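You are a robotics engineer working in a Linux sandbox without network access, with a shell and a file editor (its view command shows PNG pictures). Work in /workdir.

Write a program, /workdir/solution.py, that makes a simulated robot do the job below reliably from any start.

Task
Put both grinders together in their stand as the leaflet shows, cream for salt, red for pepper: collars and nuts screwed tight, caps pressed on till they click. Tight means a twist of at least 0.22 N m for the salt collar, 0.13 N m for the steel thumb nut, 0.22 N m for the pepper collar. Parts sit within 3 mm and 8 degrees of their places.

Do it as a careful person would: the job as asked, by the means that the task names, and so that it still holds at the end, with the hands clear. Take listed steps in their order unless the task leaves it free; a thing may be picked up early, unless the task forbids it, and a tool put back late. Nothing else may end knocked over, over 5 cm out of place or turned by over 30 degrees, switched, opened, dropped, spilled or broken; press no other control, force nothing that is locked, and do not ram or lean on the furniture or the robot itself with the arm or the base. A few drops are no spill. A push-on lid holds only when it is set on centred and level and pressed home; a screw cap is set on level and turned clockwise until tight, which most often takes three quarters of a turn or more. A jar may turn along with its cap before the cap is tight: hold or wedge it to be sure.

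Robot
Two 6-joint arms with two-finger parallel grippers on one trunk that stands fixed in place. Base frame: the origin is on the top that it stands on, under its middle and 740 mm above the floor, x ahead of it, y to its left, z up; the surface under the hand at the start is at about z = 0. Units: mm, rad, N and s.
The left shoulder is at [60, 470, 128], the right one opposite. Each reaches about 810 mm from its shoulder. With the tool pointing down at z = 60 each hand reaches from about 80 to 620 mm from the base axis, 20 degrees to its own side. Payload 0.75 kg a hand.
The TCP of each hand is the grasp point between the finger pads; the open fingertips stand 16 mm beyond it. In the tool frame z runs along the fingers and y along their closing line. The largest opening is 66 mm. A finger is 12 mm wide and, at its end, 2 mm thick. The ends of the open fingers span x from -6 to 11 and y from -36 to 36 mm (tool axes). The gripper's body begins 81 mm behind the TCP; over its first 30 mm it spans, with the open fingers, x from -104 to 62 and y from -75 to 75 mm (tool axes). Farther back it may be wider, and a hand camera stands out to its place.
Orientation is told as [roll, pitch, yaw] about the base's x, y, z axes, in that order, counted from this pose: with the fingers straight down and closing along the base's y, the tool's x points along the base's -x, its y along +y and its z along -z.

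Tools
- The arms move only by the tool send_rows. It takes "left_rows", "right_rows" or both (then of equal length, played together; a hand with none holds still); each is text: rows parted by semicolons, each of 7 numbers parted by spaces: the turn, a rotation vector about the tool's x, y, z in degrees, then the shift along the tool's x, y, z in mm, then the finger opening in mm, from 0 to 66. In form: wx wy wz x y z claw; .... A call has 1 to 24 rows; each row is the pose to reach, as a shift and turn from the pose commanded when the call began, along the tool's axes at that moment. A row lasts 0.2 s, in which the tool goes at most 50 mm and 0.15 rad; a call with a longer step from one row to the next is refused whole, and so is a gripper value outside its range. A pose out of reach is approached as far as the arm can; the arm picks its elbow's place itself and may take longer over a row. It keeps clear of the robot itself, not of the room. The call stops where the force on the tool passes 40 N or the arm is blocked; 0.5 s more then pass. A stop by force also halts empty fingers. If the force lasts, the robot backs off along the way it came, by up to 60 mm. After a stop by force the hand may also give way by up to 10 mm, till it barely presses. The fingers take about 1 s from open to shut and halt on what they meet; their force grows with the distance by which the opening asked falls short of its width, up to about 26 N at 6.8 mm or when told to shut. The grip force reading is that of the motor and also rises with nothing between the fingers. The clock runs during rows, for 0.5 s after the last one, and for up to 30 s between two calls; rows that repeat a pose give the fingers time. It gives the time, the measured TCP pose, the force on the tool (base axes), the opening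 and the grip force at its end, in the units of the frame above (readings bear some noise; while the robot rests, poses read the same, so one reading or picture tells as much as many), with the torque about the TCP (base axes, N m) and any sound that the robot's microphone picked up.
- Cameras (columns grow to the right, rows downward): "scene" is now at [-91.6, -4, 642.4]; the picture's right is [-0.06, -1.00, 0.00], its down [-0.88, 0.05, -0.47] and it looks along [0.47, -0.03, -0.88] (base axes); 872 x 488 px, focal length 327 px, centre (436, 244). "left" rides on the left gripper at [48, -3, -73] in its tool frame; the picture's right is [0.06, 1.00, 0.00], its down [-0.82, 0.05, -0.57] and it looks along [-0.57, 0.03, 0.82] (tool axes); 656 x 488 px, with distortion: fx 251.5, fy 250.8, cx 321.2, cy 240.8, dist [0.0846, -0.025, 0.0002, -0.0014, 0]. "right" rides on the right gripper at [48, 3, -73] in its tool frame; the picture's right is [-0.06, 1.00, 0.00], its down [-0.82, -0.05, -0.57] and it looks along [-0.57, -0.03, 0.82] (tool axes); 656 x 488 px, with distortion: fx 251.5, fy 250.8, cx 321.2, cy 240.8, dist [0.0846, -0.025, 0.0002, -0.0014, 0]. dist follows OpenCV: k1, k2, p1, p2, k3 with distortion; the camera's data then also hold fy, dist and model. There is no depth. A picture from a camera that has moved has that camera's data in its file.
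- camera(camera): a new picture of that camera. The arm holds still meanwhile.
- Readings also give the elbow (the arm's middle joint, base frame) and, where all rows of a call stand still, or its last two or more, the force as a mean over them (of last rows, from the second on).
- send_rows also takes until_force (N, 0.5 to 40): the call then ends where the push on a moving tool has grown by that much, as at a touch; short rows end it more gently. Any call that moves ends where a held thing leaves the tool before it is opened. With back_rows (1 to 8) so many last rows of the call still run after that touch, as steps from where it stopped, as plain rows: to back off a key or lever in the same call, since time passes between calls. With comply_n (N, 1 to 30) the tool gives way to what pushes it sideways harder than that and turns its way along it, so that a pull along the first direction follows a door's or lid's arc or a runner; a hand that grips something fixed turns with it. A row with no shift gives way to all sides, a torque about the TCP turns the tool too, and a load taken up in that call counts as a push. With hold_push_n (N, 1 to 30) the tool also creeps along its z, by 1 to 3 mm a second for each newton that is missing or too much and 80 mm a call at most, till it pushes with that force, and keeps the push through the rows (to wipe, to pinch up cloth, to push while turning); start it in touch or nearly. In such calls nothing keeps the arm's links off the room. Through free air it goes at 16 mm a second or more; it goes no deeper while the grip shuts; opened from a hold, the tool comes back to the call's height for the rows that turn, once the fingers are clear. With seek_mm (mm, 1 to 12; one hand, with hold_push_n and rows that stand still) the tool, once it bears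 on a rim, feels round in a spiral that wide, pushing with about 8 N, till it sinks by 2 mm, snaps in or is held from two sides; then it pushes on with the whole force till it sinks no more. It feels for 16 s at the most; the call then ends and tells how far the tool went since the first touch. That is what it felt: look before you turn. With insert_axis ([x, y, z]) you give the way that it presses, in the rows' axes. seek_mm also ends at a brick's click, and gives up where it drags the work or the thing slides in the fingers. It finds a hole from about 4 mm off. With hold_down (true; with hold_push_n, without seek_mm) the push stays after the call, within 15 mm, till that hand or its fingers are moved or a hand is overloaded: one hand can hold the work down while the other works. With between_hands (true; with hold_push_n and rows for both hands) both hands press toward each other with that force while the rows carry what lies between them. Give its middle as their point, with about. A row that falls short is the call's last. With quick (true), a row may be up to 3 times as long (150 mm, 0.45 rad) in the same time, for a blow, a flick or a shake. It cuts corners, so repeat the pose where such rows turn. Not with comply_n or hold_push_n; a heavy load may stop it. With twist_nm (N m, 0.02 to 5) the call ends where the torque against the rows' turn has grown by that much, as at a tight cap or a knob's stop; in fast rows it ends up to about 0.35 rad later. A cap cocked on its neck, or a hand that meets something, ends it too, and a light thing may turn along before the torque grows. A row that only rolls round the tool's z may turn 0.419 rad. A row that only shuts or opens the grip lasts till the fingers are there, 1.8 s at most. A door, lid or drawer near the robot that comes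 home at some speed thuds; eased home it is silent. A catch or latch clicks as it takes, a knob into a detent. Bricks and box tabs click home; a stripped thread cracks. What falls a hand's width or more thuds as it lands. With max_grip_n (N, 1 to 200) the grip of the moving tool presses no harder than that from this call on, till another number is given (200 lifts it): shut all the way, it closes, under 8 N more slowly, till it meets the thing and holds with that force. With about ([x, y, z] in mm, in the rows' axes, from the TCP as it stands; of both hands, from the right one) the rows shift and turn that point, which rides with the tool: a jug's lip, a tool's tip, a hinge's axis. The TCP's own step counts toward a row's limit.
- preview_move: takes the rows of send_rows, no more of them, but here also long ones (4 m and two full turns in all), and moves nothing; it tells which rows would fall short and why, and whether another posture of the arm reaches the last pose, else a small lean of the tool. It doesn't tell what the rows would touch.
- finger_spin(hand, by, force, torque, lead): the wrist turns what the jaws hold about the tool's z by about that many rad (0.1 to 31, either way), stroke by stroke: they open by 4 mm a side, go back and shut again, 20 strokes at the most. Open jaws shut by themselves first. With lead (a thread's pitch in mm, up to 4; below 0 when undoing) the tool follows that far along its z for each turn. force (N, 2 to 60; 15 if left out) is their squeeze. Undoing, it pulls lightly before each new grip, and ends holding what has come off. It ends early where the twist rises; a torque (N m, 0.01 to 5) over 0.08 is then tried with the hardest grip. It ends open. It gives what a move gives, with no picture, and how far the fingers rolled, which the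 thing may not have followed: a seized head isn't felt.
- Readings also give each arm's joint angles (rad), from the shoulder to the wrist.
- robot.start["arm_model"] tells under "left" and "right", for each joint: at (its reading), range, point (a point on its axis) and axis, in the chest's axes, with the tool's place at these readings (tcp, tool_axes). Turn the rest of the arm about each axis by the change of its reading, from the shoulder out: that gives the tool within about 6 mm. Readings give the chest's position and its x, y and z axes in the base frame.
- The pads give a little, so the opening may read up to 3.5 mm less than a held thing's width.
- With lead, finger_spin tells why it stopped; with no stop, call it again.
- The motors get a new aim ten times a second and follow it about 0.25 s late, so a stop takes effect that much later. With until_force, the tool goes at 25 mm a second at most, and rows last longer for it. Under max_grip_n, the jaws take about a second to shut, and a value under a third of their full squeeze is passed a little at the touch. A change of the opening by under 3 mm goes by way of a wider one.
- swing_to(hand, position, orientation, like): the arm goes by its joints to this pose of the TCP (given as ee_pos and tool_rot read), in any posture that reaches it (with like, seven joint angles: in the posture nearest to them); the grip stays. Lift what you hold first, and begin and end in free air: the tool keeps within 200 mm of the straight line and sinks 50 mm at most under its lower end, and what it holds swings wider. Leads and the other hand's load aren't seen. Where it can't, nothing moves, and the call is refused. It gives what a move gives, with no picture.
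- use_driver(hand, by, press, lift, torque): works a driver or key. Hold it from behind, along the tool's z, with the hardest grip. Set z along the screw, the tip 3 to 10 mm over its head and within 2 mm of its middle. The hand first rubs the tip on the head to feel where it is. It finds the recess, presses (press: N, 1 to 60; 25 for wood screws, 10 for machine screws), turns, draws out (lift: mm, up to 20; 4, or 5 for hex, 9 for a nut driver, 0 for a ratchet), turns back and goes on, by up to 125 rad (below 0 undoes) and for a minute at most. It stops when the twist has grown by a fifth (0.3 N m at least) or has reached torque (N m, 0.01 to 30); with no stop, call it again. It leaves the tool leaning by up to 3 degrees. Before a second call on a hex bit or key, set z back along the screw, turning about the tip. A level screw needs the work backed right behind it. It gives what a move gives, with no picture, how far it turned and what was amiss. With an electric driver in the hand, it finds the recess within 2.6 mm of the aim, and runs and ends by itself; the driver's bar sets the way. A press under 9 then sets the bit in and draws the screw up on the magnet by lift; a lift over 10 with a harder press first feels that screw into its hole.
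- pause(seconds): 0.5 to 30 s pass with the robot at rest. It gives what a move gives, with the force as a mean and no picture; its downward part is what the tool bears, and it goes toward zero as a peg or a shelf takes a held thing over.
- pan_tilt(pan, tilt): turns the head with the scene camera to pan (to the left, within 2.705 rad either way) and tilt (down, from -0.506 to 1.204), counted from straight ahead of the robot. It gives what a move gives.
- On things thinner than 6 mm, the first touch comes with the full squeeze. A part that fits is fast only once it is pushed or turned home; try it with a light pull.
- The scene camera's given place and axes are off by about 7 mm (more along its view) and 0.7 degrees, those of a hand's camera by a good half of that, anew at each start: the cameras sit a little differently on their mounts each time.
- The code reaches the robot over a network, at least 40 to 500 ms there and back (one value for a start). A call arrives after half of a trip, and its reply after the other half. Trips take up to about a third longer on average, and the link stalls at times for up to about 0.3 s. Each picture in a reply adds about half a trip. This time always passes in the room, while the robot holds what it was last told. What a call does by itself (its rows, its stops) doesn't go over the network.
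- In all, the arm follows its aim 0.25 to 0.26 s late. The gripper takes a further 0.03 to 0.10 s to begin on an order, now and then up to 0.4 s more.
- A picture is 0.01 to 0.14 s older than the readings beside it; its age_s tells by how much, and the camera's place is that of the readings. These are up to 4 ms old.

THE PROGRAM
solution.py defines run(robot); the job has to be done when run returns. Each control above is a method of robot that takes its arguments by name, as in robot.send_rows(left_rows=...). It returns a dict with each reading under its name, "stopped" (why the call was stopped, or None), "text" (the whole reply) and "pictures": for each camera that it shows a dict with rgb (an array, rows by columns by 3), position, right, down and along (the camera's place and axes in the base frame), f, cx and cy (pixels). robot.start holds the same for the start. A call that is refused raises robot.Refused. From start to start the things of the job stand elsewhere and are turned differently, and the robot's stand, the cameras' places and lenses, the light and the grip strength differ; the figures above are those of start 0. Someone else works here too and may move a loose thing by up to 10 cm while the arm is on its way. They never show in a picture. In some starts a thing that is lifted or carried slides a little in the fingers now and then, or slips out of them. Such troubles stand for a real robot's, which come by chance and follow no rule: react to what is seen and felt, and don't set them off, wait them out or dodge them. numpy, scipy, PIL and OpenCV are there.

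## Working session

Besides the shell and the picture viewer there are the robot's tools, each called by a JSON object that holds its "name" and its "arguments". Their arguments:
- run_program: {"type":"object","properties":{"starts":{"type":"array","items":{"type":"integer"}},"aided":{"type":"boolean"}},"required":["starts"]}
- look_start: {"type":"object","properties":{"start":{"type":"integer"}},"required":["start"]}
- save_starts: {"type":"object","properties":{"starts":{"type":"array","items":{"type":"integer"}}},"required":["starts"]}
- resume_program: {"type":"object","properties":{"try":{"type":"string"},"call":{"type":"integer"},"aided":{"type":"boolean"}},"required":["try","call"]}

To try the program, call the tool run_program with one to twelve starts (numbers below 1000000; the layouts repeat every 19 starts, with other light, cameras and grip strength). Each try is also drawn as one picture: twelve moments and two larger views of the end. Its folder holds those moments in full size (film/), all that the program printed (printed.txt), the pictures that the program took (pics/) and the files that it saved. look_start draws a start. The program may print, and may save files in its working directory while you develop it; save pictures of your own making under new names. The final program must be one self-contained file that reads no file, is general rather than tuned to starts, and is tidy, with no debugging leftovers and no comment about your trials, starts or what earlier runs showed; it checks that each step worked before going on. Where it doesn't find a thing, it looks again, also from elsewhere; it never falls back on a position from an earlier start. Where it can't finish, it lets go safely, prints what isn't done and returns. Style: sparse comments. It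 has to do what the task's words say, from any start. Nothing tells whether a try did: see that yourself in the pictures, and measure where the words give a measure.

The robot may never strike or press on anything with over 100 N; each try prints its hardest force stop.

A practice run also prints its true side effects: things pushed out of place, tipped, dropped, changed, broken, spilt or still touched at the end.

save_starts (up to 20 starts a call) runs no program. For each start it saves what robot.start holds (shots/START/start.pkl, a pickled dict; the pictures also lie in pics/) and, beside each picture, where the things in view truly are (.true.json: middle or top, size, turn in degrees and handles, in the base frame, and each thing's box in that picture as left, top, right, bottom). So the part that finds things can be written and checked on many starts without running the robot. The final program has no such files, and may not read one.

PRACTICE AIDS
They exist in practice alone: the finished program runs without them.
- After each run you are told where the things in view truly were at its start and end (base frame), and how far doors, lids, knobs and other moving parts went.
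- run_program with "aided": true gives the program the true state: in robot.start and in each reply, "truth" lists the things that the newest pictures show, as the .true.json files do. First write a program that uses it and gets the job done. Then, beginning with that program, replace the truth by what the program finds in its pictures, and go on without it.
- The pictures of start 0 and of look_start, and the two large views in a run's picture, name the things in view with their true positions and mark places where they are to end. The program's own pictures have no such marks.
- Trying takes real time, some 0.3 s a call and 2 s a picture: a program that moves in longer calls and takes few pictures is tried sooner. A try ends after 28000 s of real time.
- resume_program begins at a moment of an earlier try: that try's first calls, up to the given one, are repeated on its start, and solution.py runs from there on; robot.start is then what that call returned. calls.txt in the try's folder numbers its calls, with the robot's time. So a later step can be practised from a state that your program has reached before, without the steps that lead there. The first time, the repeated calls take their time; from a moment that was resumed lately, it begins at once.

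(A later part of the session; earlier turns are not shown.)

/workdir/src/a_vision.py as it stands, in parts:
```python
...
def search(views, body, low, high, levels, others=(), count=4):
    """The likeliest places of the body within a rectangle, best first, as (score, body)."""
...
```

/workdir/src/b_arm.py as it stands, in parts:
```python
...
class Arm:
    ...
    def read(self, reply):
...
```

```bash
cd /workdir; grep -v -E "  bear" runs/024_start74/notes.txt | awk '/CK pepperwasher/{f=1} f' | cut -c1-200 | head -75; echo ......; grep -v -E "  bear" runs/024_start74/notes.txt | awk '/CK saltnut$/{f=1} f' | cut -c1-200 | head -60
```

```text
683 CK pepperwasher
683 preview [ 64.3 322.3  20.2] -0.00 row 2 (row 2: the arm would meet the robot's body; short by 63.0 mm and 0.0 rad; no clear posture reaches the last pose from here; it does with the tool turned by
683 preview [ 64.3 322.5  20.2] -0.26 row 2 (row 2: the arm would meet the robot's body; short by 57.0 mm and 0.0 rad; no clear posture reaches the last pose from here; it does with the tool turned by
683 preview [ 64.3 322.1  20.2] 0.26 row 2 (row 2: the arm would meet the robot's body; short by 57.0 mm and 0.0 rad; no clear posture reaches the last pose from here; it does with the tool turned by 
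683 preview [ 64.4 322.7  20.2] -0.52 row 2 (row 2: the arm would meet the robot's body; short by 40.0 mm and 0.0 rad; no clear posture reaches the last pose from here; it does with the tool turned by
683 preview [ 64.4 322.0  20.2] 0.52 row 2 (row 2: the arm would meet the robot's body; short by 62.0 mm and 0.0 rad; no clear posture reaches the last pose from here; it does with the tool turned by 
683 preview [ 64.5 322.8  20.2] -0.79 row 2 (row 2: the arm would meet the robot's body; short by 26.0 mm and 0.0 rad; no clear posture reaches the last pose from here; it does with the tool turned by
683 preview [ 64.5 321.8  20.2] 0.79 row 2 (row 2: the arm would meet the robot's body; short by 55.0 mm and 0.0 rad; no clear posture reaches the last pose from here; it does with the tool turned by 
687   go [ 1.0  0.4 -0.3  0.2  0.1  0.2] dq [-9.6  1.6  0.2  2.5  1.2 -7.0] F [0.0 0.8 1.4] 11
687 pick salt nut [ 65.1 318.3   4.0] [ 1.6  7.6 -0.2] 0.57 yaw -1.05 lean 0.00
689   go [-0.9 -1.0  6.3  0.4  0.1  0.0] dq [  3.1 -11.7 -19.5   3.0  38.8   1.2] F [ 0.7 -1.0  1.2] 3
690   go [-0.8  1.3  3.5  0.9  0.2 -0.2] dq [  1.7  -4.6 -12.4   3.5  33.9  -4.4] F [-0.2 -0.4  1.9] 3
691   go [-0.9  2.0  2.3  1.0  0.2 -0.2] dq [ 0.6 -3.0 -8.1  4.8 28.1 -6.2] F [-0.3 -0.5  1.1] 1
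692   go [-0.4  4.5 -0.3  1.6 -0.3 -0.6] dq [ 8.5  0.7  1.3 -6.1 20.2  8.7] F [-0.2 -0.6  0.6] 1
693 bad grip 0.00 [-0.4  4.5  2.0]
696   go [ 1.3 -0.6  3.6  0.0 -0.1  0.3] dq [ -5.9  -6.9 -10.1  -2.1  17.0  -3.5] F [ 0.1  0.0 -2.2] 4
696 MISHAP the nut was not gripped well
696 preview [ 65.9 329.9  20.2] 0.00 row 2 (row 2: the arm would meet the robot's body; short by 41.0 mm and 0.0 rad; no clear posture reaches the last pose from here; it does with the tool turned by 
696 preview [ 65.9 330.1  20.2] -0.26 row 2 (row 2: the arm would meet the robot's body; short by 40.0 mm and 0.0 rad; no clear posture reaches the last pose from here; it does with the tool turned by
696 preview [ 65.9 329.8  20.2] 0.26 row 2 (row 2: the arm would meet the robot's body; short by 29.0 mm and 0.0 rad; no clear posture reaches the last pose from here; it does with the tool turned by 
696 preview [ 66.0 330.3  20.2] -0.52 row 2 (row 2: the arm would meet the robot's body; short by 27.0 mm and 0.0 rad; no clear posture reaches the last pose from here; it does with the tool turned by
696 preview [ 66.0 329.6  20.2] 0.52 row 2 (row 2: the arm would meet the robot's body; short by 39.0 mm and 0.0 rad; no clear posture reaches the last pose from here; it does with the tool turned by 
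696 preview [ 66.1 329.5  20.2] 0.79 row 2 (row 2: the arm would meet the robot's body; short by 41.0 mm and 0.0 rad; no clear posture reaches the last pose from here; it does with the tool turned by 
696 preview [ 66.2 329.3  20.2] 1.05 row 2 (row 2: the arm would meet the robot's body; short by 35.0 mm and 0.0 rad; no clear posture reaches the last pose from here; it does with the tool turned by 
696 preview [ 66.4 329.3  20.2] 1.31 row 2 (row 2: the arm would meet the robot's body; short by 21.0 mm and 0.0 rad; no clear posture reaches the last pose from here; it does with the tool turned by 
700   go [-0.8 -1.2  4.8  0.3  0.2 -0.3] dq [  2.1  -3.0 -16.9   3.2  25.0  -5.4] F [ 0.5 -0.1  2.0] 6
700 pick salt nut [ 66.8 326.0   4.0] [ 7.5 -7.9 -0.0] 0.64 yaw -1.57 lean 0.00
701   go [-1.5  1.3  3.2  0.5  0.2 -0.0] dq [ 6.4 -9.4 -7.5  2.7 26.5  3.7] F [-0.4 -0.4  2.1] 4
703   go [-0.6  2.1  1.7  0.9 -0.1 -0.2] dq [ 6.3 -1.8 -6.1 -3.5 24.3  4.8] F [1.0 0.0 0.5] 3
704   go [-0.5  2.9  0.5  1.1 -0.1 -0.3] dq [ 5.7  3.4 -4.2 -4.0 21.2  3.8] F [-0.5 -2.2 -0.7] 1
704   go [-0.1  3.1  0.0  1.1 -0.1 -0.8] dq [ -2.3   0.3  -0.2   1.0  16.3 -11.1] F [ 0.4 -1.2  0.1] 1
706 bad grip 0.00 [-0.1  3.1  0.5]
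708   go [-1.0 -2.2  4.6  0.0 -0.1  0.2] dq [ 11.2  -3.0 -16.2  -2.6  19.7  15.2] F [ 1.0  0.7 -1.9] 4
708 MISHAP the nut was not gripped well
708 preview [ 73.2 322.1  20.2] 0.00 row 2 (row 2: the arm would meet the robot's body; short by 18.0 mm and 0.0 rad; no clear posture reaches the last pose from here; it does with the tool turned by 
708 preview [ 73.2 322.3  20.2] -0.26 row 2 (row 2: the arm would meet the robot's body; short by 21.0 mm and 0.0 rad; no clear posture reaches the last pose from here; it does with the tool turned by
708 preview [ 73.2 321.9  20.2] 0.26 row 2 (row 2: the arm would meet the robot's body; short by 6.0 mm and 0.0 rad; another posture of the arm reaches the last pose)
708 preview [ 73.2 322.4  20.2] -0.52 row 2 (row 2: the arm would meet the robot's body; short by 20.0 mm and 0.0 rad; no clear posture reaches the last pose from here; it does with the tool turned by
708 preview [ 73.2 321.7  20.2] 0.52 row 2 (row 2: the arm would meet the robot's body; short by 17.0 mm and 0.0 rad; no clear posture reaches the last pose from here; it does with the tool turned by 
708 preview [ 73.4 321.6  20.2] 0.79 row 2 (row 2: the arm would meet the robot's body; short by 27.0 mm and 0.0 rad; no clear posture reaches the last pose from here; it does with the tool turned by 
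708 preview [ 73.5 321.5  20.2] 1.05 row 2 (row 2: the arm would meet the robot's body; short by 17.0 mm and 0.0 rad; no clear posture reaches the last pose from here; it does with the tool turned by 
716   go [-1.8 -0.5  4.0  0.2 -0.1 -1.0] dq [ 14.8  -6.8 -11.6  -2.6  21.1  -2.4] F [ 0.2 -0.7  1.7] 27
716 pick salt nut [ 74.2 318.1   4.0] [ -1.1 -10.4  -0.2] 0.74 yaw 1.31 lean 0.00
718   go [-1.8  1.5  1.8  0.9  0.1 -0.6] dq [ 9.4  0.4 -8.1  1.0 24.4 -2.4] F [-0.3 -0.6  1.0] 4
720   go [-0.9  1.4  1.6  0.7  0.1 -0.2] dq [ 3.1 -2.2 -5.6  2.0 19.9 -1.0] F [ 0.0 -0.1  1.1] 3
720   go [-0.5  1.6  1.3  0.8  0.1 -0.1] dq [ 1.6  2.0 -7.3  1.0 21.9 -0.1] F [0.0 0.4 1.5] 1
721   go [ 0.1  2.3 -0.1  0.8  0.1 -0.2] dq [-4.5 -2.3  2.2  2.7  8.7 -6.4] F [-0.3 -0.8  1.0] 1
722 gripped 19.90 miss [0.1 2.3 1.2] seen [-1.0  0.9  0.3] in hand [ 3.0  0.0 20.1] 0.70
727   go [-3.7 -4.7  3.2 -0.3 -0.0 -0.3] dq [  9.8   9.1 -25.6   1.7  11.7   5.1] F [-0.8  4.3 -1.9] 19
727 inspect far 19.90 in hand [ 3.0 -0.1 20.1] ax[-1.0  0.1] 0.73 target [ 0.1 -0.3 -0.1] 0.66
728   go [-1.2 -3.7  4.8 -0.3 -0.2 -0.3] dq [  5.5   7.4 -28.1  -0.9  14.2  -0.3] F [ 1.7 -4.3  1.4] 2
730   go [-1.2 -3.7  2.1 -0.3 -0.1 -0.4] dq [  5.0   7.4 -19.1   0.2   5.8  -0.7] F [ 2.3 -4.9  0.0] 3
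730 inspect near 19.90 in hand [ 3.0 -0.1 20.1] ax[-1.0  0.1] 0.72 target [ 0.1  0.5 -0.1] 0.66
730    off [-1.4 -3.2  0.0] 134.70 probe 0
731   go [-1.0  0.3 -0.2  0.8 -0.2 -0.5] dq [ 0.5  1.3 -1.2  1.8  5.3 -1.5] F [ 0.8 -4.3  0.2] 1
731    off [-0.9  0.6  0.0] 134.46 probe 0
732   go [-1.0  0.7  0.1  0.9 -0.2 -0.5] dq [ 0.0 -0.1 -0.2  2.1  6.1 -1.0] F [ 0.8 -3.9  0.3] 1
732    off [-0.9  1.0  0.0] 134.55 probe 0
732   go [-0.1  1.1  0.2  1.0 -0.5 -0.5] dq [ 0.2 -0.2 -0.1 -3.2  6.3  0.3] F [ 0.7 -2.5  1.1] 1
734   go [ 0.4  0.4  2.8  1.8 -0.3 -0.6] dq [ 0.1 -7.4  2.5 -1.4 -4.9 -0.7] F [-2.1  2.8  6.1] 3
734    foot [  0.5   1.1 125.8] for 123 F 6.10
734 peck nut [  0.5   1.1 125.8] rest 123.80
735   go [-0.0 -3.1 -0.9  0.3 -0.0 -0.5] dq [  3.2  15.9 -22.8  -2.0  12.1  -1.8] F [ 1.1 -2.1  0.3] 3
735 hangs [ 0.1 -0.2  0.0] 0.64 [ -0.1  -1.7 139.8] [ 1.1 -2.1  0.3]
736   go [ 0.4 -2.8  4.9 -0.1 -0.2 -0.3] dq [  0.5   9.2 -31.3   1.5  19.5  -4.8] F [ 2.9 -4.7  0.4] 3
736 inspect near 19.90 in hand [ 3.0 -0.0 20.1] ax[-1.0  0.1] 0.73 target [-0.1 -0.2 -0.0] 0.64
736    off [ 0.4 -1.8  0.0] 137.01 probe 0
738   go [-0.6  1.8 -0.0  1.1  0.1 -0.1] dq [ 0.2  3.6 -5.7 -1.5 16.3  2.0] F [ 1.2 -0.9 -0.8] 1
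738    off [-0.6  2.2  0.0] 137.01 probe 0
738   go [-0.7  2.0 -0.0  1.1  0.1 -0.1] dq [ 0.0 -0.9  1.4 -1.0  9.7  1.1] F [ 1.5 -4.5  0.5] 1
738    off [-0.7  2.3  0.0] 137.01 probe 0
739   go [-0.8  2.0  0.1  1.1  0.2  0.2] dq [-0.2  0.4 -1.1  0.1 12.5  5.7] F [ 1.7 -0.9 -0.5] 1
740   go [-0.6  0.3  3.1  2.1  0.6  0.2] dq [ 0.6 -5.3 -2.2  1.0 -2.5 -0.5] F [-2.1  4.7  8.7] 3
740    foot [ -0.9   1.0 126.0] for 122.81 F 8.70
740 peck nut [ -0.9   1.0 126.0] rest 123.80
......
1016 CK saltnut
1016 preview [  70.2 -357.1   20.7] 1.19  row 1, 2 (row 1: the arm would meet the robot's body; short by 3.0 mm and 0.017 rad; no clear posture reaches the last pose from here)
1016 preview [  69.5 -356.9   20.7] 1.37  row 2 (row 2: the arm would meet the robot's body; short by 52.0 mm and 0.0 rad; no clear posture reaches the last pose from here)
1016 preview [  71.7 -353.2   19.9] 1.19  row 2 (row 2: the arm would meet the robot's body; short by 45.0 mm and 0.0 rad; no clear posture reaches the last pose from here)
1020   go [ 0.1 -1.3 -0.7 -0.1  0.1  0.0] dq [-2.4 -0.1  3.9  0.5 -1.0 -2.8] F [-0.2 -0.5  1.3] 14
1020 pick pepper nut [  69.1 -356.7    4.0] [  3.4 -11.2  -0.2] 0.63 yaw 1.37 lean 0.40
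1021   go [-0.6  7.9  8.7  0.2 -0.1 -0.1] dq [  9.7  -8.2 -35.8   3.1  40.3  11.1] F [-0.3  0.2  0.9] 4
1022   go [ 0.0 10.1 14.3  0.2 -0.1 -0.1] dq [  8.1 -22.6 -50.7   2.2  69.6  10.7] F [-0.1  0.4  1.9] 3
1024   go [ 0.1  9.2 14.1 -0.2 -0.1 -0.2] dq [  7.5 -18.4 -50.9   1.1  72.8  11.9] F [-0.2  0.7  1.3] 3
1024   go [ 0.1  9.2 -0.1 -0.2 -0.1 -0.2] dq [ -0.0   0.3   0.1   6.2 -37.6   0.0] F [0.0 0.5 1.5] 3
1026 bad grip 0.00 [ 0.1  9.2 14.0]
1029   go [ 3.3 28.1 12.0  7.3 -0.8  0.6] dq [  2.6 -35.8 -52.7   1.9 -39.4 -10.9] F [ 0.3  0.2 -2.2] 5
1029 MISHAP the nut was not gripped well
1029 preview [  73.5 -368.4   20.7] 1.15  row 2 (row 2: the arm would meet the robot's body; short by 9.0 mm and 0.0 rad; no clear posture reaches the last pose from here; it does with the tool turned
1031   go [ 2.6 26.5  8.1  6.5 -1.4 -0.7] dq [ 15.7 -15.8 -35.2  -3.4 -66.2  29.9] F [-0.8  0.6  0.5] 4
1031 pick pepper nut [  72.5 -367.9    4.0] [-0.3  0.2  0.0] 0.66 yaw 1.33 lean 0.20
1032   go [ 0.1 27.9  6.5  5.6 -0.8 -1.0] dq [ 21.7  -0.6 -41.7   6.7 -57.4  35.1] F [-0.4  0.0  1.9] 4
1034   go [-0.3 29.4  5.2  5.6 -0.9 -0.6] dq [ 28.0   7.5 -43.1   5.4 -64.2  34.1] F [0.0 0.3 1.2] 3
1035   go [ 0.8 29.2  6.4  6.4 -1.0 -0.3] dq [ 21.9  -9.9 -37.3   3.5 -66.8  24.5] F [ 0.1  2.0 -0.8] 3
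1036   go [ 1.7 24.6  0.2  5.2 -1.2 -0.2] dq [  -0.9   -1.0    1.7    7.8 -120.0    3.3] F [0.7 1.9 0.8] 3
1037 bad grip 0.00 [ 1.7 24.6  6.6]
1040   go [ 1.5 32.6  9.9  8.6 -1.5 -0.4] dq [  23.7  -18.3  -31.7   -7.0 -102.6   33.2] F [-0.2  0.2 -1.4] 5
1040 MISHAP the nut was not gripped well
1042   go [-2.5 32.5  5.8  8.3 -0.9 -1.1] dq [  36.8  -15.4  -27.4   23.5 -105.5   38.8] F [-0.7 -0.1  0.4] 4
1042 pick pepper nut [  72.1 -367.7    4.0] [ 0.7 -0.0 -0.3] 0.56 yaw 1.15 lean 0.20
1044   go [-2.4 36.9  6.0  8.4 -0.9 -1.1] dq [  41.5   -6.9  -37.4   27.2 -105.3   39.1] F [0.6 0.1 1.0] 4
1045   go [-0.3 37.9  5.4  8.2 -1.0 -0.7] dq [  33.5    0.3  -40.9   23.6 -106.1   24.6] F [0.2 1.0 0.4] 4
1047   go [-0.6 37.6  5.5  7.9 -1.0 -0.7] dq [  36.5    2.0  -42.7   21.8 -101.7   30.7] F [-0.2  0.3 -0.3] 4
1048   go [ 0.6 34.9 -0.5  7.2 -1.2 -0.4] dq [  -2.2    2.5    0.9   35.7 -167.7   -2.4] F [-0.3  0.7 -1.3] 4
1049 bad grip 0.00 [ 0.6 34.9  5.0]
1052   go [ 2.0 42.8 14.6 12.9 -1.8  0.5] dq [  24.1  -43.1  -22.7   12.3 -162.7    2.8] F [-0.7 -0.1 -0.8] 5
1052 MISHAP the nut was not gripped well
1055   go [-2.6 44.2 16.6 12.6 -1.1 -1.5] dq [ 17.7 -88.4 -68.8  65.4 -59.8  -6.3] F [-0.3  0.2  0.7] 11
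1055 pick pepper nut [  72.8 -367.7    4.0] [-0.5 -0.5  0.1] 0.72 yaw 1.15 lean 0.70
1057   go [ 0.3 48.5 11.4 11.8 -1.1 -2.3] dq [  8.1 -76.5 -73.7  67.1 -52.9  -9.1] F [0.8 0.0 1.6] 5
1058   go [-0.3 49.6  9.4 11.4 -1.4 -2.2] dq [ 17.2 -69.6 -75.4  64.8 -55.3   0.6] F [0.2 0.0 0.4] 4
1060   go [-0.8 48.4 10.0 11.2 -1.0 -2.2] dq [ 15.8 -69.9 -74.8  66.5 -48.5  -4.2] F [-0.1  1.6  1.5] 4
1061   go [-3.3 26.8 11.8  4.3  0.8 -0.8] dq [ -2.1   3.9   1.7  61.5 -58.2   0.1] F [-0.1 -0.5 -0.7] 4
1062 bad grip 0.00 [-3.3 26.8 21.9]
1066   go [ 0.6 35.7 17.2 11.7 -1.5 -1.7] dq [  3.7 -89.1 -51.6  47.3 -63.1  -3.5] F [ 0.2 -0.8 -1.1] 5
1066 MISHAP the nut was not gripped well
1068   go [-1.5 40.4  6.0 11.2 -1.4 -1.7] dq [  39.4  -27.0  -22.4   25.9 -150.7   48.0] F [-0.1  0.1  2.2] 5
1068 pick pepper nut [  72.3 -368.2    4.0] [ 0.3  0.3 -0.4] 0.50 yaw 1.15 lean 0.20
1069   go [ 0.5 45.5  3.4 10.6 -1.4 -1.1] dq [  36.4    6.0  -35.8   25.9 -158.7   31.4] F [-0.2  0.2  0.9] 4
1071   go [ 0.5 46.2  2.7 11.1 -1.4 -1.3] dq [  34.0    2.1  -31.4   30.8 -167.7   29.0] F [-0.3 -0.2  0.1] 4
1072   go [-0.4 45.7  2.5 10.9 -1.3 -1.2] dq [  38.3    0.7  -29.8   31.9 -166.9   29.6] F [-0.2  1.2 -0.1] 4
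1074   go [ 2.6 34.1 -0.0  7.7 -1.5 -0.5] dq [ -13.6    1.9   -0.1   32.4 -164.0   -6.2] F [ 0.1 -0.8  0.0] 4
1075 bad grip 0.00 [ 2.6 34.1  2.5]
1078   go [ 2.4 39.0 10.7 11.6 -1.6 -0.2] dq [  20.1  -32.7  -15.6   14.5 -157.8   10.1] F [ 0.0  0.6 -1.6] 5
1078 MISHAP the nut was not gripped well
1081   go [-1.8 36.3 16.1 10.8 -1.0 -1.4] dq [ 10.2 -86.0 -61.6  35.4 -42.5  10.7] F [ 0.5 -0.5  1.5] 11
1081 pick pepper nut [  72.6 -368.0    4.0] [-0.6 -0.2  0.1] 0.75 yaw 1.33 lean 0.70
1083   go [ 1.8 43.2 10.7 10.6 -0.8 -1.1] dq [  0.4 -71.2 -72.1  32.6 -42.3  -6.9] F [0.4 0.0 1.5] 5
1084   go [ 1.5 44.5  8.6 10.4 -1.1 -1.4] dq [  4.8 -64.4 -73.5  31.9 -45.4   4.7] F [-0.8  0.6  1.5] 4
1086   go [-0.5 43.3  9.1 10.4 -0.9 -1.2] dq [ 12.1 -69.5 -69.0  35.6 -44.2   4.3] F [-0.4  0.2  1.8] 4
1087   go [-1.9 22.7 11.0  3.3  0.1 -0.3] dq [  0.7  10.0   0.9  30.0 -49.9  -0.1] F [ 1.0  0.6 -0.1] 4
1089 bad grip 0.00 [-1.9 22.7 20.1]
1092   go [ 1.1 33.7 16.7 10.3 -1.0 -1.0] dq [  1.6 -75.9 -61.2  23.6 -43.6   4.7] F [-0.6  0.9 -2.0] 5
1092 MISHAP the nut was not gripped well
1093   go [ 0.4 -0.1 -2.4 -0.1 -0.0 -0.1] dq [ -1.8   2.2   6.2   0.7 -10.4  -3.3] F [ 0.5 -2.3 -0.8] 1
```

```bash
cd /workdir; grep -E "pick |STOP|SOUND" runs/024_start74/notes.txt | cut -c1-160 | head -40; head -c 1500 runs/024_start74/calls.txt; echo; grep -n -i -E "short|clear" runs/024_start74/calls.txt | head -5 | cut -c1-400; echo; for s in 56 58 59 60 62 63 65 66 69 71 72; do grep -E "pick .* (nut|cap|washer)" runs/024_start$s/notes.txt | awk -v s=$s '{printf "%s ", s; print}' | cut -c1-110 | head -7; done
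```

```text
88 pick salt jar [250.1 319.8   4.0] [-0.0  0.2 -0.3] 0.57 yaw -0.00 lean 0.00
116 pick pepper jar [ 254.0 -356.0    4.0] [ 0.1  0.0 -0.3] 0.53 yaw -0.00 lean 0.00
142 pick salt seal [155.0 319.2  11.0] [-0.2  0.2  0.2] 0.89 yaw -0.00 lean 0.00
168 pick pepper seal [ 158.8 -356.7   11.0] [0.1 0.1 0.8] 0.90 yaw 0.79 lean 0.00
193 pick salt collar [250.4 241.7   4.0] [-0.3  0.4 -0.1] 0.86 yaw -0.26 lean 0.00
262 STOP stopped in row 21 (left hand): the torque grew by the amount asked; the commanded pose is  F [-0.8  0.8 -1.7] T [-10.0  -6.0  -3.0]
278 STOP stopped in row 5 (left hand): the torque grew by the amount asked; the commanded pose is n F [-0.3  0.7  2.3] T [ 1.0  2.0 -4.0]
289 pick pepper collar [ 253.4 -278.1    4.0] [-1.0  1.7  0.2] 0.81 yaw 0.26 lean 0.00
368 STOP stopped in row 12 (right hand): the torque grew by the amount asked; the commanded pose is F [-0.8 -0.7 -0.1] T [3.0 6.0 0.0]
385 STOP stopped in row 8 (right hand): the torque grew by the amount asked; the commanded pose is  F [0.0 0.6 3.9] T [ 9.0  4.0 -4.0]
397 pick salt spring [ 66.1 159.9   0.0] [0.9 1.3 0.0] 0.51 yaw -0.00 lean 0.00
427 pick pepper spring [  67.9 -198.4    4.0] [-1.2 -5.2 -0.0] 0.54 yaw -0.00 lean 0.00
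456 pick salt ring [141.0 161.2   4.0] [-0.6  4.4 -0.0] 0.84 yaw -0.00 lean 0.00
487 pick pepper ring [ 143.2 -198.7    4.0] [-1.4 -9.0  0.3] 0.83 yaw 0.00 lean 0.00
512 pick salt cone [102.8 201.0   4.0] [-0.1  4.4  0.1] 0.72 yaw -0.00 lean 0.00
539 pick pepper cone [ 105.4 -238.9    4.0] [-0.3 -9.8  0.1] 0.77 yaw -0.00 lean 0.00
566 pick salt head [250.9 163.8   4.0] [-0.4  3.2 -0.3] 0.83 yaw -0.00 lean 0.00
595 pick pepper head [ 253.1 -200.0    4.0] [-1.3 -5.9  0.0] 0.69 yaw 1.05 lean 0.00
623 pick salt washer [ 65.3 240.7  11.0] [0.3 4.8 0.3] 0.70 yaw -0.00 lean 0.00
662 pick pepper washer [  68.6 -278.8   11.0] [  1.2 -10.9   0.0] 0.66 yaw -0.00 lean 0.00
687 pick salt nut [ 65.1 318.3   4.0] [ 1.6  7.6 -0.2] 0.57 yaw -1.05 lean 0.00
700 pick salt nut [ 66.8 326.0   4.0] [ 7.5 -7.9 -0.0] 0.64 yaw -1.57 lean 0.00
716 pick salt nut [ 74.2 318.1   4.0] [ -1.1 -10.4  -0.2] 0.74 yaw 1.31 lean 0.00
956 STOP stopped in row 17 (left hand): the torque grew by the amount asked; the commanded pose is  F [-0.5  2.0 -2.3] T [-13.0  -2.0   4.0]
994 STOP stopped in row 18 (right hand): the torque grew by the amount asked; the commanded pose is F [0.2 2.8 0.1] T [-7.0  2.0 -9.0]
1020 pick pepper nut [  69.1 -356.7    4.0] [  3.4 -11.2  -0.2] 0.63 yaw 1.37 lean 0.40
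1031 pick pepper nut [  72.5 -367.9    4.0] [-0.3  0.2  0.0] 0.66 yaw 1.33 lean 0.20
1042 pick pepper nut [  72.1 -367.7    4.0] [ 0.7 -0.0 -0.3] 0.56 yaw 1.15 lean 0.20
1055 pick pepper nut [  72.8 -367.7    4.0] [-0.5 -0.5  0.1] 0.72 yaw 1.15 lean 0.70
1068 pick pepper nut [  72.3 -368.2    4.0] [ 0.3  0.3 -0.4] 0.50 yaw 1.15 lean 0.20
1081 pick pepper nut [  72.6 -368.0    4.0] [-0.6 -0.2  0.1] 0.75 yaw 1.33 lean 0.70
1 1.9 s swing_to
2 2.1 s camera
3 4.6 s swing_to
4 4.8 s camera
5 8.8 s send_rows
6 8.9 s camera
7 10.8 s send_rows
8 11.0 s camera
9 14.3 s send_rows
10 14.4 s camera
11 17.6 s send_rows
12 17.7 s camera
13 21.1 s send_rows
14 21.2 s camera
15 23.6 s send_rows
16 23.9 s camera
17 26.3 s send_rows
18 26.4 s camera
19 28.9 s send_rows
20 29.0 s camera
21 31.6 s send_rows
22 33.2 s send_rows
23 33.3 s camera
24 35.3 s send_rows
25 35.4 s camera
26 38.6 s send_rows
27 38.8 s camera
28 42.0 s send_rows
29 42.1 s camera
30 45.4 s send_rows
31 45.5 s camera
32 47.9 s send_rows
33 48.0 s camera
34 50.4 s send_rows
35 50.5 s camera
36 52.9 s send_rows
37 53.0 s camera
38 55.6 s send_rows
39 86.4 s send_rows
40 86.6 s preview_move
41 88.2 s send_rows
42 88.4 s camera
43 89.9 s send_rows
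44 90.8 s send_rows
45 91.6 s send_rows
46 93.3 s send_rows
47 93.5 s camera
48 97.2 s send_rows
49 97.4 s camera
50 98.8 s send_rows
51 100.0 s send_rows
52 100.1 s camera
53 101.1 s send_rows
54 101.9 s send_rows
55 102.8 s send_rows
56 103.6 s send_rows
57 104.5 s send_rows
58 105.3 s send_rows
59 106.1 s send_rows
60 106.9 s send_rows
61 107.8 s swing_to
62 108.8 s send_rows
63 110.1 s send_rows
64 111.3 s send_rows
65 111.4 s camera
66 114.3 s send_rows
67 114.5 s preview_move
68 116.2 s send_rows
69 116.3 s camera
70 117.9 s send_rows
71 118.7 s send_rows
72 120.4 s send_rows
73 120.5 s camera
74 123.7 s send_rows
75 123.8 s camera
76 125.5 s send_rows
77 126.7 s send_rows
78 126.8 s camera
79 12

56 634 pick salt washer [ 57.2 236.3  11.0] [-0.4  0.9  0.2] 0.50 yaw -0.00 lean 0.00
56 662 pick pepper washer [  61.8 -272.2   11.0] [-0.0 -1.4  0.0] 0.66 yaw -0.00 lean 0.00
56 690 pick salt nut [ 62.3 314.0   4.0] [ 0.2  3.7 -0.1] 0.54 yaw -1.05 lean 0.00
56 989 pick pepper nut [  64.4 -350.4    4.0] [-0.6 -2.3 -0.0] 0.73 yaw 1.41 lean 0.40
56 1009 pick pepper nut [ 249.0 -344.2    4.0] [ 0.1  0.9 -0.3] 0.67 yaw -0.00 lean 0.00
56 2731 pick salt cap [156.9 229.8   4.0] [-0.1  2.8  0.1] 0.86 yaw -0.00 lean 0.00
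56 2757 pick pepper cap [ 161.7 -269.3    4.0] [-0.5 -1.6  0.0] 0.85 yaw 0.00 lean 0.00
58 888 pick salt washer [ 65.5 238.3  11.0] [-0.1  0.5  0.3] 0.60 yaw -0.00 lean 0.00
58 926 pick pepper washer [  65.1 -280.5   11.0] [-0.0  0.2  0.0] 0.63 yaw -0.00 lean 0.00
58 968 pick salt nut [ 65.4 316.3   4.0] [ 0.8  1.3 -0.1] 0.60 yaw -1.05 lean 0.00
58 1134 pick salt nut [251.0 316.3   4.0] [-0.5  1.1 -0.0] 0.71 yaw -0.00 lean 0.00
58 1161 pick salt nut [250.7 305.1   4.0] [ 0.4  0.4 -0.0] 0.74 yaw -0.00 lean 0.00
59 682 pick salt washer [ 68.6 239.5  11.0] [0.2 0.2 0.2] 0.65 yaw -0.00 lean 0.00
59 712 pick pepper washer [  69.8 -274.4   11.0] [-2.6  2.7  0.2] 0.61 yaw -0.00 lean 0.00
59 741 pick salt nut [ 68.5 317.1   4.0] [ 0.4  1.0 -0.2] 0.69 yaw -1.31 lean 0.00
59 1022 pick pepper nut [  69.6 -352.5    4.0] [-1.2  2.0 -0.3] 0.73 yaw 1.37 lean 0.55
59 1042 pick pepper nut [ 255.3 -352.8    4.0] [ 0.5  0.3 -0.3] 0.62 yaw -0.00 lean 0.00
59 1295 pick salt cap [168.5 239.9   4.0] [ 0.2  0.3 -0.0] 0.87 yaw -0.00 lean 0.00
59 1336 pick pepper cap [ 169.7 -274.9    4.0] [  8.5 -12.5  -0.0] -1.28 yaw -0.00 lean 0.00
60 675 pick salt washer [ 69.2 235.5  11.0] [ 0.1 -0.2  0.2] 0.65 yaw -0.00 lean 0.00
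60 713 pick pepper washer [  54.5 -278.4   11.0] [-1.2  2.8 -0.0] 0.72 yaw -0.00 lean 0.00
60 744 pick salt nut [ 66.6 312.7   4.0] [0.3 1.1 0.1] 0.59 yaw -1.31 lean 0.00
60 1055 pick pepper nut [  55.3 -356.6    4.0] [-2.1  2.5 -0.2] 0.71 yaw 1.49 lean 0.55
60 1076 pick pepper nut [ 240.5 -355.5    4.0] [ 0.0 -1.0 -0.0] 0.79 yaw -0.00 lean 0.00
60 1357 pick salt cap [169.4 238.9   4.0] [-0.2  0.5  0.2] 0.86 yaw -0.00 lean 0.00
60 1388 pick pepper cap [ 154.5 -277.9    4.0] [-1.2  0.6 -0.1] 0.90 yaw 0.00 lean 0.00
63 734 pick salt washer [ 57.7 235.4  11.0] [-0.4  0.3  0.2] 0.72 yaw -0.00 lean 0.00
63 767 pick pepper washer [  42.8 -276.0   11.0] [-1.9 -0.7  0.1] 0.61 yaw -0.00 lean 0.00
63 805 pick salt nut [ 61.7 313.2   4.0] [ 0.1  0.4 -0.1] 0.67 yaw -1.31 lean 0.00
63 1108 pick pepper nut [  44.7 -353.9    4.0] [-3.9 -2.0 -0.1] 0.77 yaw 1.40 lean 0.40
63 1131 pick pepper nut [ 226.1 -193.8    4.0] [ 0.9 -0.5 -0.1] 0.72 yaw -0.00 lean 0.00
63 1434 pick salt cap [157.4 230.4   4.0] [-0.0  0.1 -0.1] 0.88 yaw -0.00 lean 0.00
63 1468 pick pepper cap [ 142.7 -273.9    4.0] [-2.9 -8.8 -0.2] 0.86 yaw 0.00 lean 0.00
65 754 pick salt washer [ 61.0 240.7  11.0] [-0.4  0.4  0.1] 0.56 yaw -0.00 lean 0.00
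65 786 pick pepper washer [  52.6 -273.0   11.0] [-0.2  0.2  0.2] 0.57 yaw -0.00 lean 0.00
65 823 pick salt nut [ 66.3 318.3   4.0] [ 0.3  1.6 -0.1] 0.66 yaw -1.31 lean 0.00
65 1156 pick pepper nut [  53.2 -350.4    4.0] [ 0.3 -2.5 -0.2] 0.81 yaw 1.51 lean 0.40
65 1179 pick pepper nut [ 236.8 -349.2    4.0] [ 0.8  0.6 -0.1] 0.75 yaw -0.00 lean 0.00
65 1468 pick salt cap [160.6 233.9   4.0] [ 0.2  1.3 -0.3] 0.85 yaw -0.00 lean 0.00
65 1504 pick pepper cap [ 152.5 -272.4    4.0] [ 0.1 -1.4 -0.5] 0.81 yaw -0.00 lean 0.00
66 668 pick salt washer [ 68.2 241.9  11.0] [0.0 0.6 0.2] 0.66 yaw -0.00 lean 0.00
66 694 pick pepper washer [  67.8 -277.8   11.0] [-0.2 -0.1  0.1] 0.69 yaw -0.00 lean 0.00
66 722 pick salt nut [ 68.3 319.6   4.0] [ 0.6  3.0 -0.3] 0.70 yaw -1.31 lean 0.00
66 967 pick pepper nut [  67.7 -355.7    4.0] [-0.3 -0.1  0.0] 0.75 yaw 1.38 lean 0.40
66 986 pick pepper nut [ 252.7 -356.6    4.0] [ 0.9  0.6 -0.1] 0.76 yaw -0.00 lean 0.00
66 1230 pick salt cap [168.0 241.9   4.0] [0.4 2.2 0.0] 0.89 yaw -0.00 lean 0.00
66 1260 pick pepper cap [ 167.5 -278.1    4.0] [ 0.0 -0.1  0.0] 0.85 yaw 0.00 lean 0.00
69 731 pick salt washer [ 59.5 246.6  11.0] [-0.2  0.4  0.2] 0.72 yaw -0.00 lean 0.00
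69 757 pick pepper washer [  61.6 -276.5   11.0] [-0.2 -0.1  0.1] 0.71 yaw -0.00 lean 0.00
69 786 pick salt nut [ 64.6 324.2   4.0] [ 1.4  3.5 -0.3] 0.67 yaw -1.57 lean 0.00
69 1068 pick pepper nut [  60.4 -354.4    4.0] [-0.5 -0.4 -0.1] 0.56 yaw 1.45 lean 0.20
69 1090 pick pepper nut [ 242.4 -354.4    4.0] [ 1.4  1.4 -0.2] 0.64 yaw -0.00 lean 0.00
69 1352 pick salt cap [158.8 239.8   4.0] [ 0.2  1.9 -0.1] 0.88 yaw -0.00 lean 0.00
69 1378 pick pepper cap [ 161.4 -278.2    4.0] [  5.1 -13.3   0.0] -1.34 yaw 0.00 lean 0.00
71 547 pick salt washer [ 64.2 247.6  11.0] [0.4 0.7 0.2] 0.54 yaw -0.00 lean 0.00
71 571 pick pepper washer [  65.4 -280.3   11.0] [ 0.4 -1.4  0.0] 0.57 yaw -0.00 lean 0.00
71 593 pick salt nut [ 68.5 325.3   4.0] [0.6 2.5 0.1] 0.66 yaw -1.31 lean 0.00
71 841 pick pepper nut [  65.6 -357.5    4.0] [-0.1 -2.8  0.1] 0.79 yaw 1.40 lean 0.55
71 859 pick pepper nut [ 250.0 -358.0    4.0] [-0.2  1.0 -0.2] 0.72 yaw -0.00 lean 0.00
71 1076 pick salt cap [163.9 242.3   4.0] [-0.0  1.9 -0.1] 0.89 yaw -0.00 lean 0.00
71 1101 pick pepper cap [ 165.2 -280.0    4.0] [ 0.0 -2.5 -0.1] 0.81 yaw 0.00 lean 0.00
72 616 pick salt washer [ 59.3 240.4  11.0] [0.2 0.7 0.1] 0.56 yaw -0.00 lean 0.00
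72 638 pick pepper washer [  64.4 -279.6   11.0] [-0.1 -0.2  0.2] 0.50 yaw -0.00 lean 0.00
72 663 pick salt nut [ 58.6 318.3   4.0] [-0.3  0.5 -0.1] 0.74 yaw -1.05 lean 0.00
72 899 pick pepper nut [  64.4 -358.0    4.0] [-0.3 -1.1  0.4] 0.79 yaw 1.41 lean 0.40
72 918 pick pepper nut [ 250.2 -357.6    4.0] [ 0.4 -0.2 -0.0] 0.71 yaw -0.00 lean 0.00
72 1152 pick salt cap [159.1 241.3   4.0] [-0.2  0.5 -0.0] 0.89 yaw -0.00 lean 0.00
72 1178 pick pepper cap [ 164.6 -279.9    4.0] [-0.4 -1.0  0.0] 0.85 yaw -0.00 lean 0.00
```

```bash
cd /workdir; grep -h -i -E "short|out of reach" runs/*/printed.txt | cut -c1-330 | sort | uniq -c | sort -rn | head -12; echo; grep -h STOP runs/*/notes.txt | sed -E 's/^[0-9]+ //; s/row [0-9]+/row N/' | cut -c1-80 | sort | uniq -c | sort -rn; echo; grep -v -E "preview|  bear" runs/024_start74/notes.txt | awk '($1>=286 && $1<=296) || ($1>=395 && $1<=404) || ($1>=425&&$1<=434)' | cut -c1-200
```

```text
      2 the nut is out of reach
      1 right hand would fall short: row 2 (row 2: the arm would meet the robot's body; short by 25.0 mm and 0.0 rad; no clear posture reaches the last pose from here)
      1 [65, -358, 25] 90 right hand would fall short: row 1 (row 1: the arm would meet the robot's body; short by 38.0 mm and 0.209 rad; no clear posture reaches the last pose from here)
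      1 [65, -358, 25] 45 right hand would fall short: row 1 (row 1: the arm would meet the robot's body; short by 82.0 mm and 0.227 rad; no clear posture reaches the last pose from here)
      1 [65, -358, 25] 135 right hand would fall short: row 1 (row 1: the arm would meet the robot's body; short by 70.0 mm and 0.576 rad; no clear posture reaches the last pose from here)
      1 [65, -358, 25] 0 right hand would fall short: row 1 (row 1: the arm would meet the robot's body; short by 91.0 mm and 0.0 rad; no clear posture reaches the last pose from here)
      1 [65, -358, 25] -90 right hand would fall short: row 1 (row 1: the arm would meet the robot's body; short by 74.0 mm and 0.401 rad; no clear posture reaches the last pose from here)
      1 [65, -358, 25] -45 right hand would fall short: row 1 (row 1: the arm would meet the robot's body; short by 88.0 mm and 0.244 rad; no clear posture reaches the last pose from here)
      1 [65, -280, 25] -90 right hand would fall short: row 1 (row 1: joint 6 at its end (1 is at the shoulder); short by 4.0 mm and 0.017 rad; no clear posture reaches the last pose from here; it does with the tool turned by [0.0, 0.262, 0.0] rad about the base axes)
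      1 [43, -355, 25] 90 right hand would fall short: row 1 (row 1: the arm would meet the robot's body; short by 34.0 mm and 0.175 rad; no clear posture reaches the last pose from here; it does with the tool turned by [-0.262, 0.0, 0.0] rad about the base axes)
      1 [43, -355, 25] 45 right hand would fall short: row 1 (row 1: the arm would meet the robot's body; short by 91.0 mm and 0.244 rad; no clear posture reaches the last pose from here)
      1 [43, -355, 25] 135 right hand would fall short: row 1 (row 1: the arm would meet the robot's body; short by 75.0 mm and 0.576 rad; no clear posture reaches the last pose from here)

    105 STOP stopped in row N (left hand): the torque grew by the amount asked; the comm
    103 STOP stopped in row N (right hand): the torque grew by the amount asked; the com
     48 STOP stopped in row N (right hand): the arm was blocked (upper arm on something 
     10 STOP stopped in row N (left hand): the held thing left the tool; the commanded p
      3 STOP stopped in row N (right hand): the held thing left the tool; the commanded 
      3 STOP stopped in row N (right hand): the force on the tool passed its limit at 51
      3 STOP stopped in row N (right hand): the force on the tool passed its limit at 50
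      2 STOP stopped in row N (right hand): the force on the tool passed its limit at 54
      2 STOP stopped in row N (right hand): the force on the tool passed its limit at 43
      2 STOP stopped in row N (right hand): the force on the tool passed its limit at 41
      2 STOP stopped in row N (left hand): the force on the tool passed its limit at 45 
      1 STOP stopped in row N (right hand): the force on the tool passed its limit at 60
      1 STOP stopped in row N (right hand): the force on the tool passed its limit at 59
      1 STOP stopped in row N (right hand): the force on the tool passed its limit at 55
      1 STOP stopped in row N (right hand): the force on the tool passed its limit at 53
      1 STOP stopped in row N (right hand): the force on the tool passed its limit at 46
      1 STOP stopped in row N (right hand): the force on the tool passed its limit at 40
      1 STOP stopped in row N (left hand): the force on the tool passed its limit at 46 
      1 STOP stopped in row N (left hand): the force on the tool passed its limit at 40 
      1 STOP stopped in row N (left hand): the force on the tool changed by as much as w

288   go [ 0.1 -1.4  1.0 -0.1 -0.0 -0.0] dq [ 2.0  2.3 -5.6  0.1  1.6  1.6] F [-0.3 -0.4  1.7] 12
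288 CK saltcollar
289   go [ 1.9  0.5  1.4  0.2 -0.1  0.0] dq [-4.3  1.0 -6.3  0.9  1.8 -5.0] F [0.2 0.4 1.8] 5
289 pick pepper collar [ 253.4 -278.1    4.0] [-1.0  1.7  0.2] 0.81 yaw 0.26 lean 0.00
291   go [ 0.4  0.3  1.1  0.2 -0.0 -0.1] dq [-1.8 -2.9 -1.3  2.5  1.5 -2.1] F [-0.3  0.2  1.0] 5
293   go [-0.1 -0.0 -0.7  0.0  0.2  0.3] dq [-0.1  2.7 -0.2  1.2 -0.7 -7.2] F [-0.1 -0.5  2.9] 3
294 gripped 49.80 miss [-0.1 -0.0 -0.7] seen [-0.9  1.0  0.9] in hand [-0.2 -0.0 16.0] 0.63
397   go [-2.0  0.2  1.8 -0.5 -0.1 -0.1] dq [  6.6 -10.0   5.4  -0.3  -3.9   5.6] F [ 0.8 -0.3  2.1] 7
397 pick salt spring [ 66.1 159.9   0.0] [0.9 1.3 0.0] 0.51 yaw -0.00 lean 0.00
399   go [ 0.2 -2.1  0.7 -0.1  0.0  0.4] dq [-1.0  3.2 -7.6  0.4  3.2  5.2] F [0.4 0.0 1.3] 5
399   go [ 0.2 -1.3  1.3 -0.1  0.0  0.2] dq [ 0.3 -0.9 -4.6 -1.7  3.3  5.0] F [ 0.3  3.1 14.2] 1
400   go [ 0.1 -1.5  1.3 -0.2  0.0  0.2] dq [ 0.3 -0.5 -5.2 -1.2  3.0  4.7] F [ 1.3  0.7 17.2] 1
401   go [ 0.1 -1.3  0.0 -0.2  0.0  0.1] dq [-0.0 -0.6  0.8 -0.6 -7.6 -2.0] F [ 0.0 -5.3 10.6] 1
402 gripped 10.40 miss [ 0.1 -1.3  1.3] seen [0.0 0.0 0.0] in hand [ 0.7 -0.0 20.6] 0
425   go [ 0.3  0.7  0.7  0.1 -0.2 -0.1] dq [ 1.0 -1.9 -0.6 -4.5  2.8  0.9] F [ 0.7 -0.6  1.6] 11
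425 CK saltspring
427   go [ 1.5  0.6 -0.3 -0.2  0.2 -0.0] dq [-6.4  5.8 -5.4  2.7  4.0 -7.9] F [-0.3  0.3  1.8] 7
427 pick pepper spring [  67.9 -198.4    4.0] [-1.2 -5.2 -0.0] 0.54 yaw -0.00 lean 0.00
429   go [-0.3 -1.5  0.1 -0.2 -0.2  0.0] dq [ 4.3 -2.9  2.9 -5.6  3.1  7.2] F [0.5 0.3 1.1] 5
430   go [ 0.6 -0.8 -0.1  0.0  0.0  0.2] dq [-2.7 -2.0  2.9  0.9 -1.1 -6.2] F [-0.5  0.5  1.2] 1
431 gripped 10.40 miss [ 0.6 -0.8 -0.1] seen [0.0 0.0 0.0] in hand [ 2.3  0.0 17.6] 0
```

```bash
cd /workdir; python3 - <<'E'
import glob,re,numpy as np
# distribution of joint residuals after free moves
rows=[]
for f in sorted(glob.glob('runs/02[24]_start*/notes.txt')):
    L=open(f).read().split('\n')
    for i,l in enumerate(L):
        m=re.search(r'  go \[(.*?)\] dq \[(.*?)\] F \[(.*?)\] (\d+)',l)
        if m:
            dq=np.array(m[2].split(),float);F=np.array(m[3].split(),float)
            rows.append((f,l.split()[0],abs(dq).max(),abs(F).max(),abs(dq).argmax(),int(m[4]),L[i+1][:60]))
a=np.array([r[2] for r in rows]);F=np.array([r[3] for r in rows])
print(len(a),[(t,(a>t).sum()) for t in (10,15,20,25,30,40,60)])
for r in rows:
    if r[2]>24 and '74' not in r[0]: print(r)
E
```

```text
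8186 [(10, np.int64(946)), (15, np.int64(172)), (20, np.int64(75)), (25, np.int64(51)), (30, np.int64(41)), (40, np.int64(35)), (60, np.int64(31))]
('runs/024_start59/notes.txt', '971', np.float64(27.0), np.float64(3.7), np.int64(2), 16, '971 over nut [-0.5  0.2 -0.3] 0.63 lean 0.00 [ 1.2  0.6  0.9')
('runs/024_start59/notes.txt', '1284', np.float64(25.8), np.float64(2.5), np.int64(3), 7, '1290   go [-1.6 -0.2  0.6  0.2 -0.2 -0.2] dq [ 4.5 -5.1  5.1')
('runs/024_start60/notes.txt', '980', np.float64(26.5), np.float64(4.1), np.int64(2), 3, '981   go [ 0.6  1.1 -0.0  0.2 -0.3 -0.0] dq [ 0.8  1.9 -3.1 ')
('runs/024_start69/notes.txt', '1078', np.float64(29.8), np.float64(1.8), np.int64(3), 8, '1080   go [0.1 5.2 1.1 1.4 0.2 0.6] dq [  0.9  -3.2  -5.0  2')
('runs/024_start69/notes.txt', '1081', np.float64(25.0), np.float64(0.8), np.int64(3), 3, '1081    foot [-2.6  3.6  2.1] for 2 F 0.50')
('runs/024_start72/notes.txt', '862', np.float64(31.9), np.float64(3.9), np.int64(1), 16, '862 over nut [-0.1 -0.3  1.2] 0.54 lean 0.05 [ 1.2  0.6  0.8')
```

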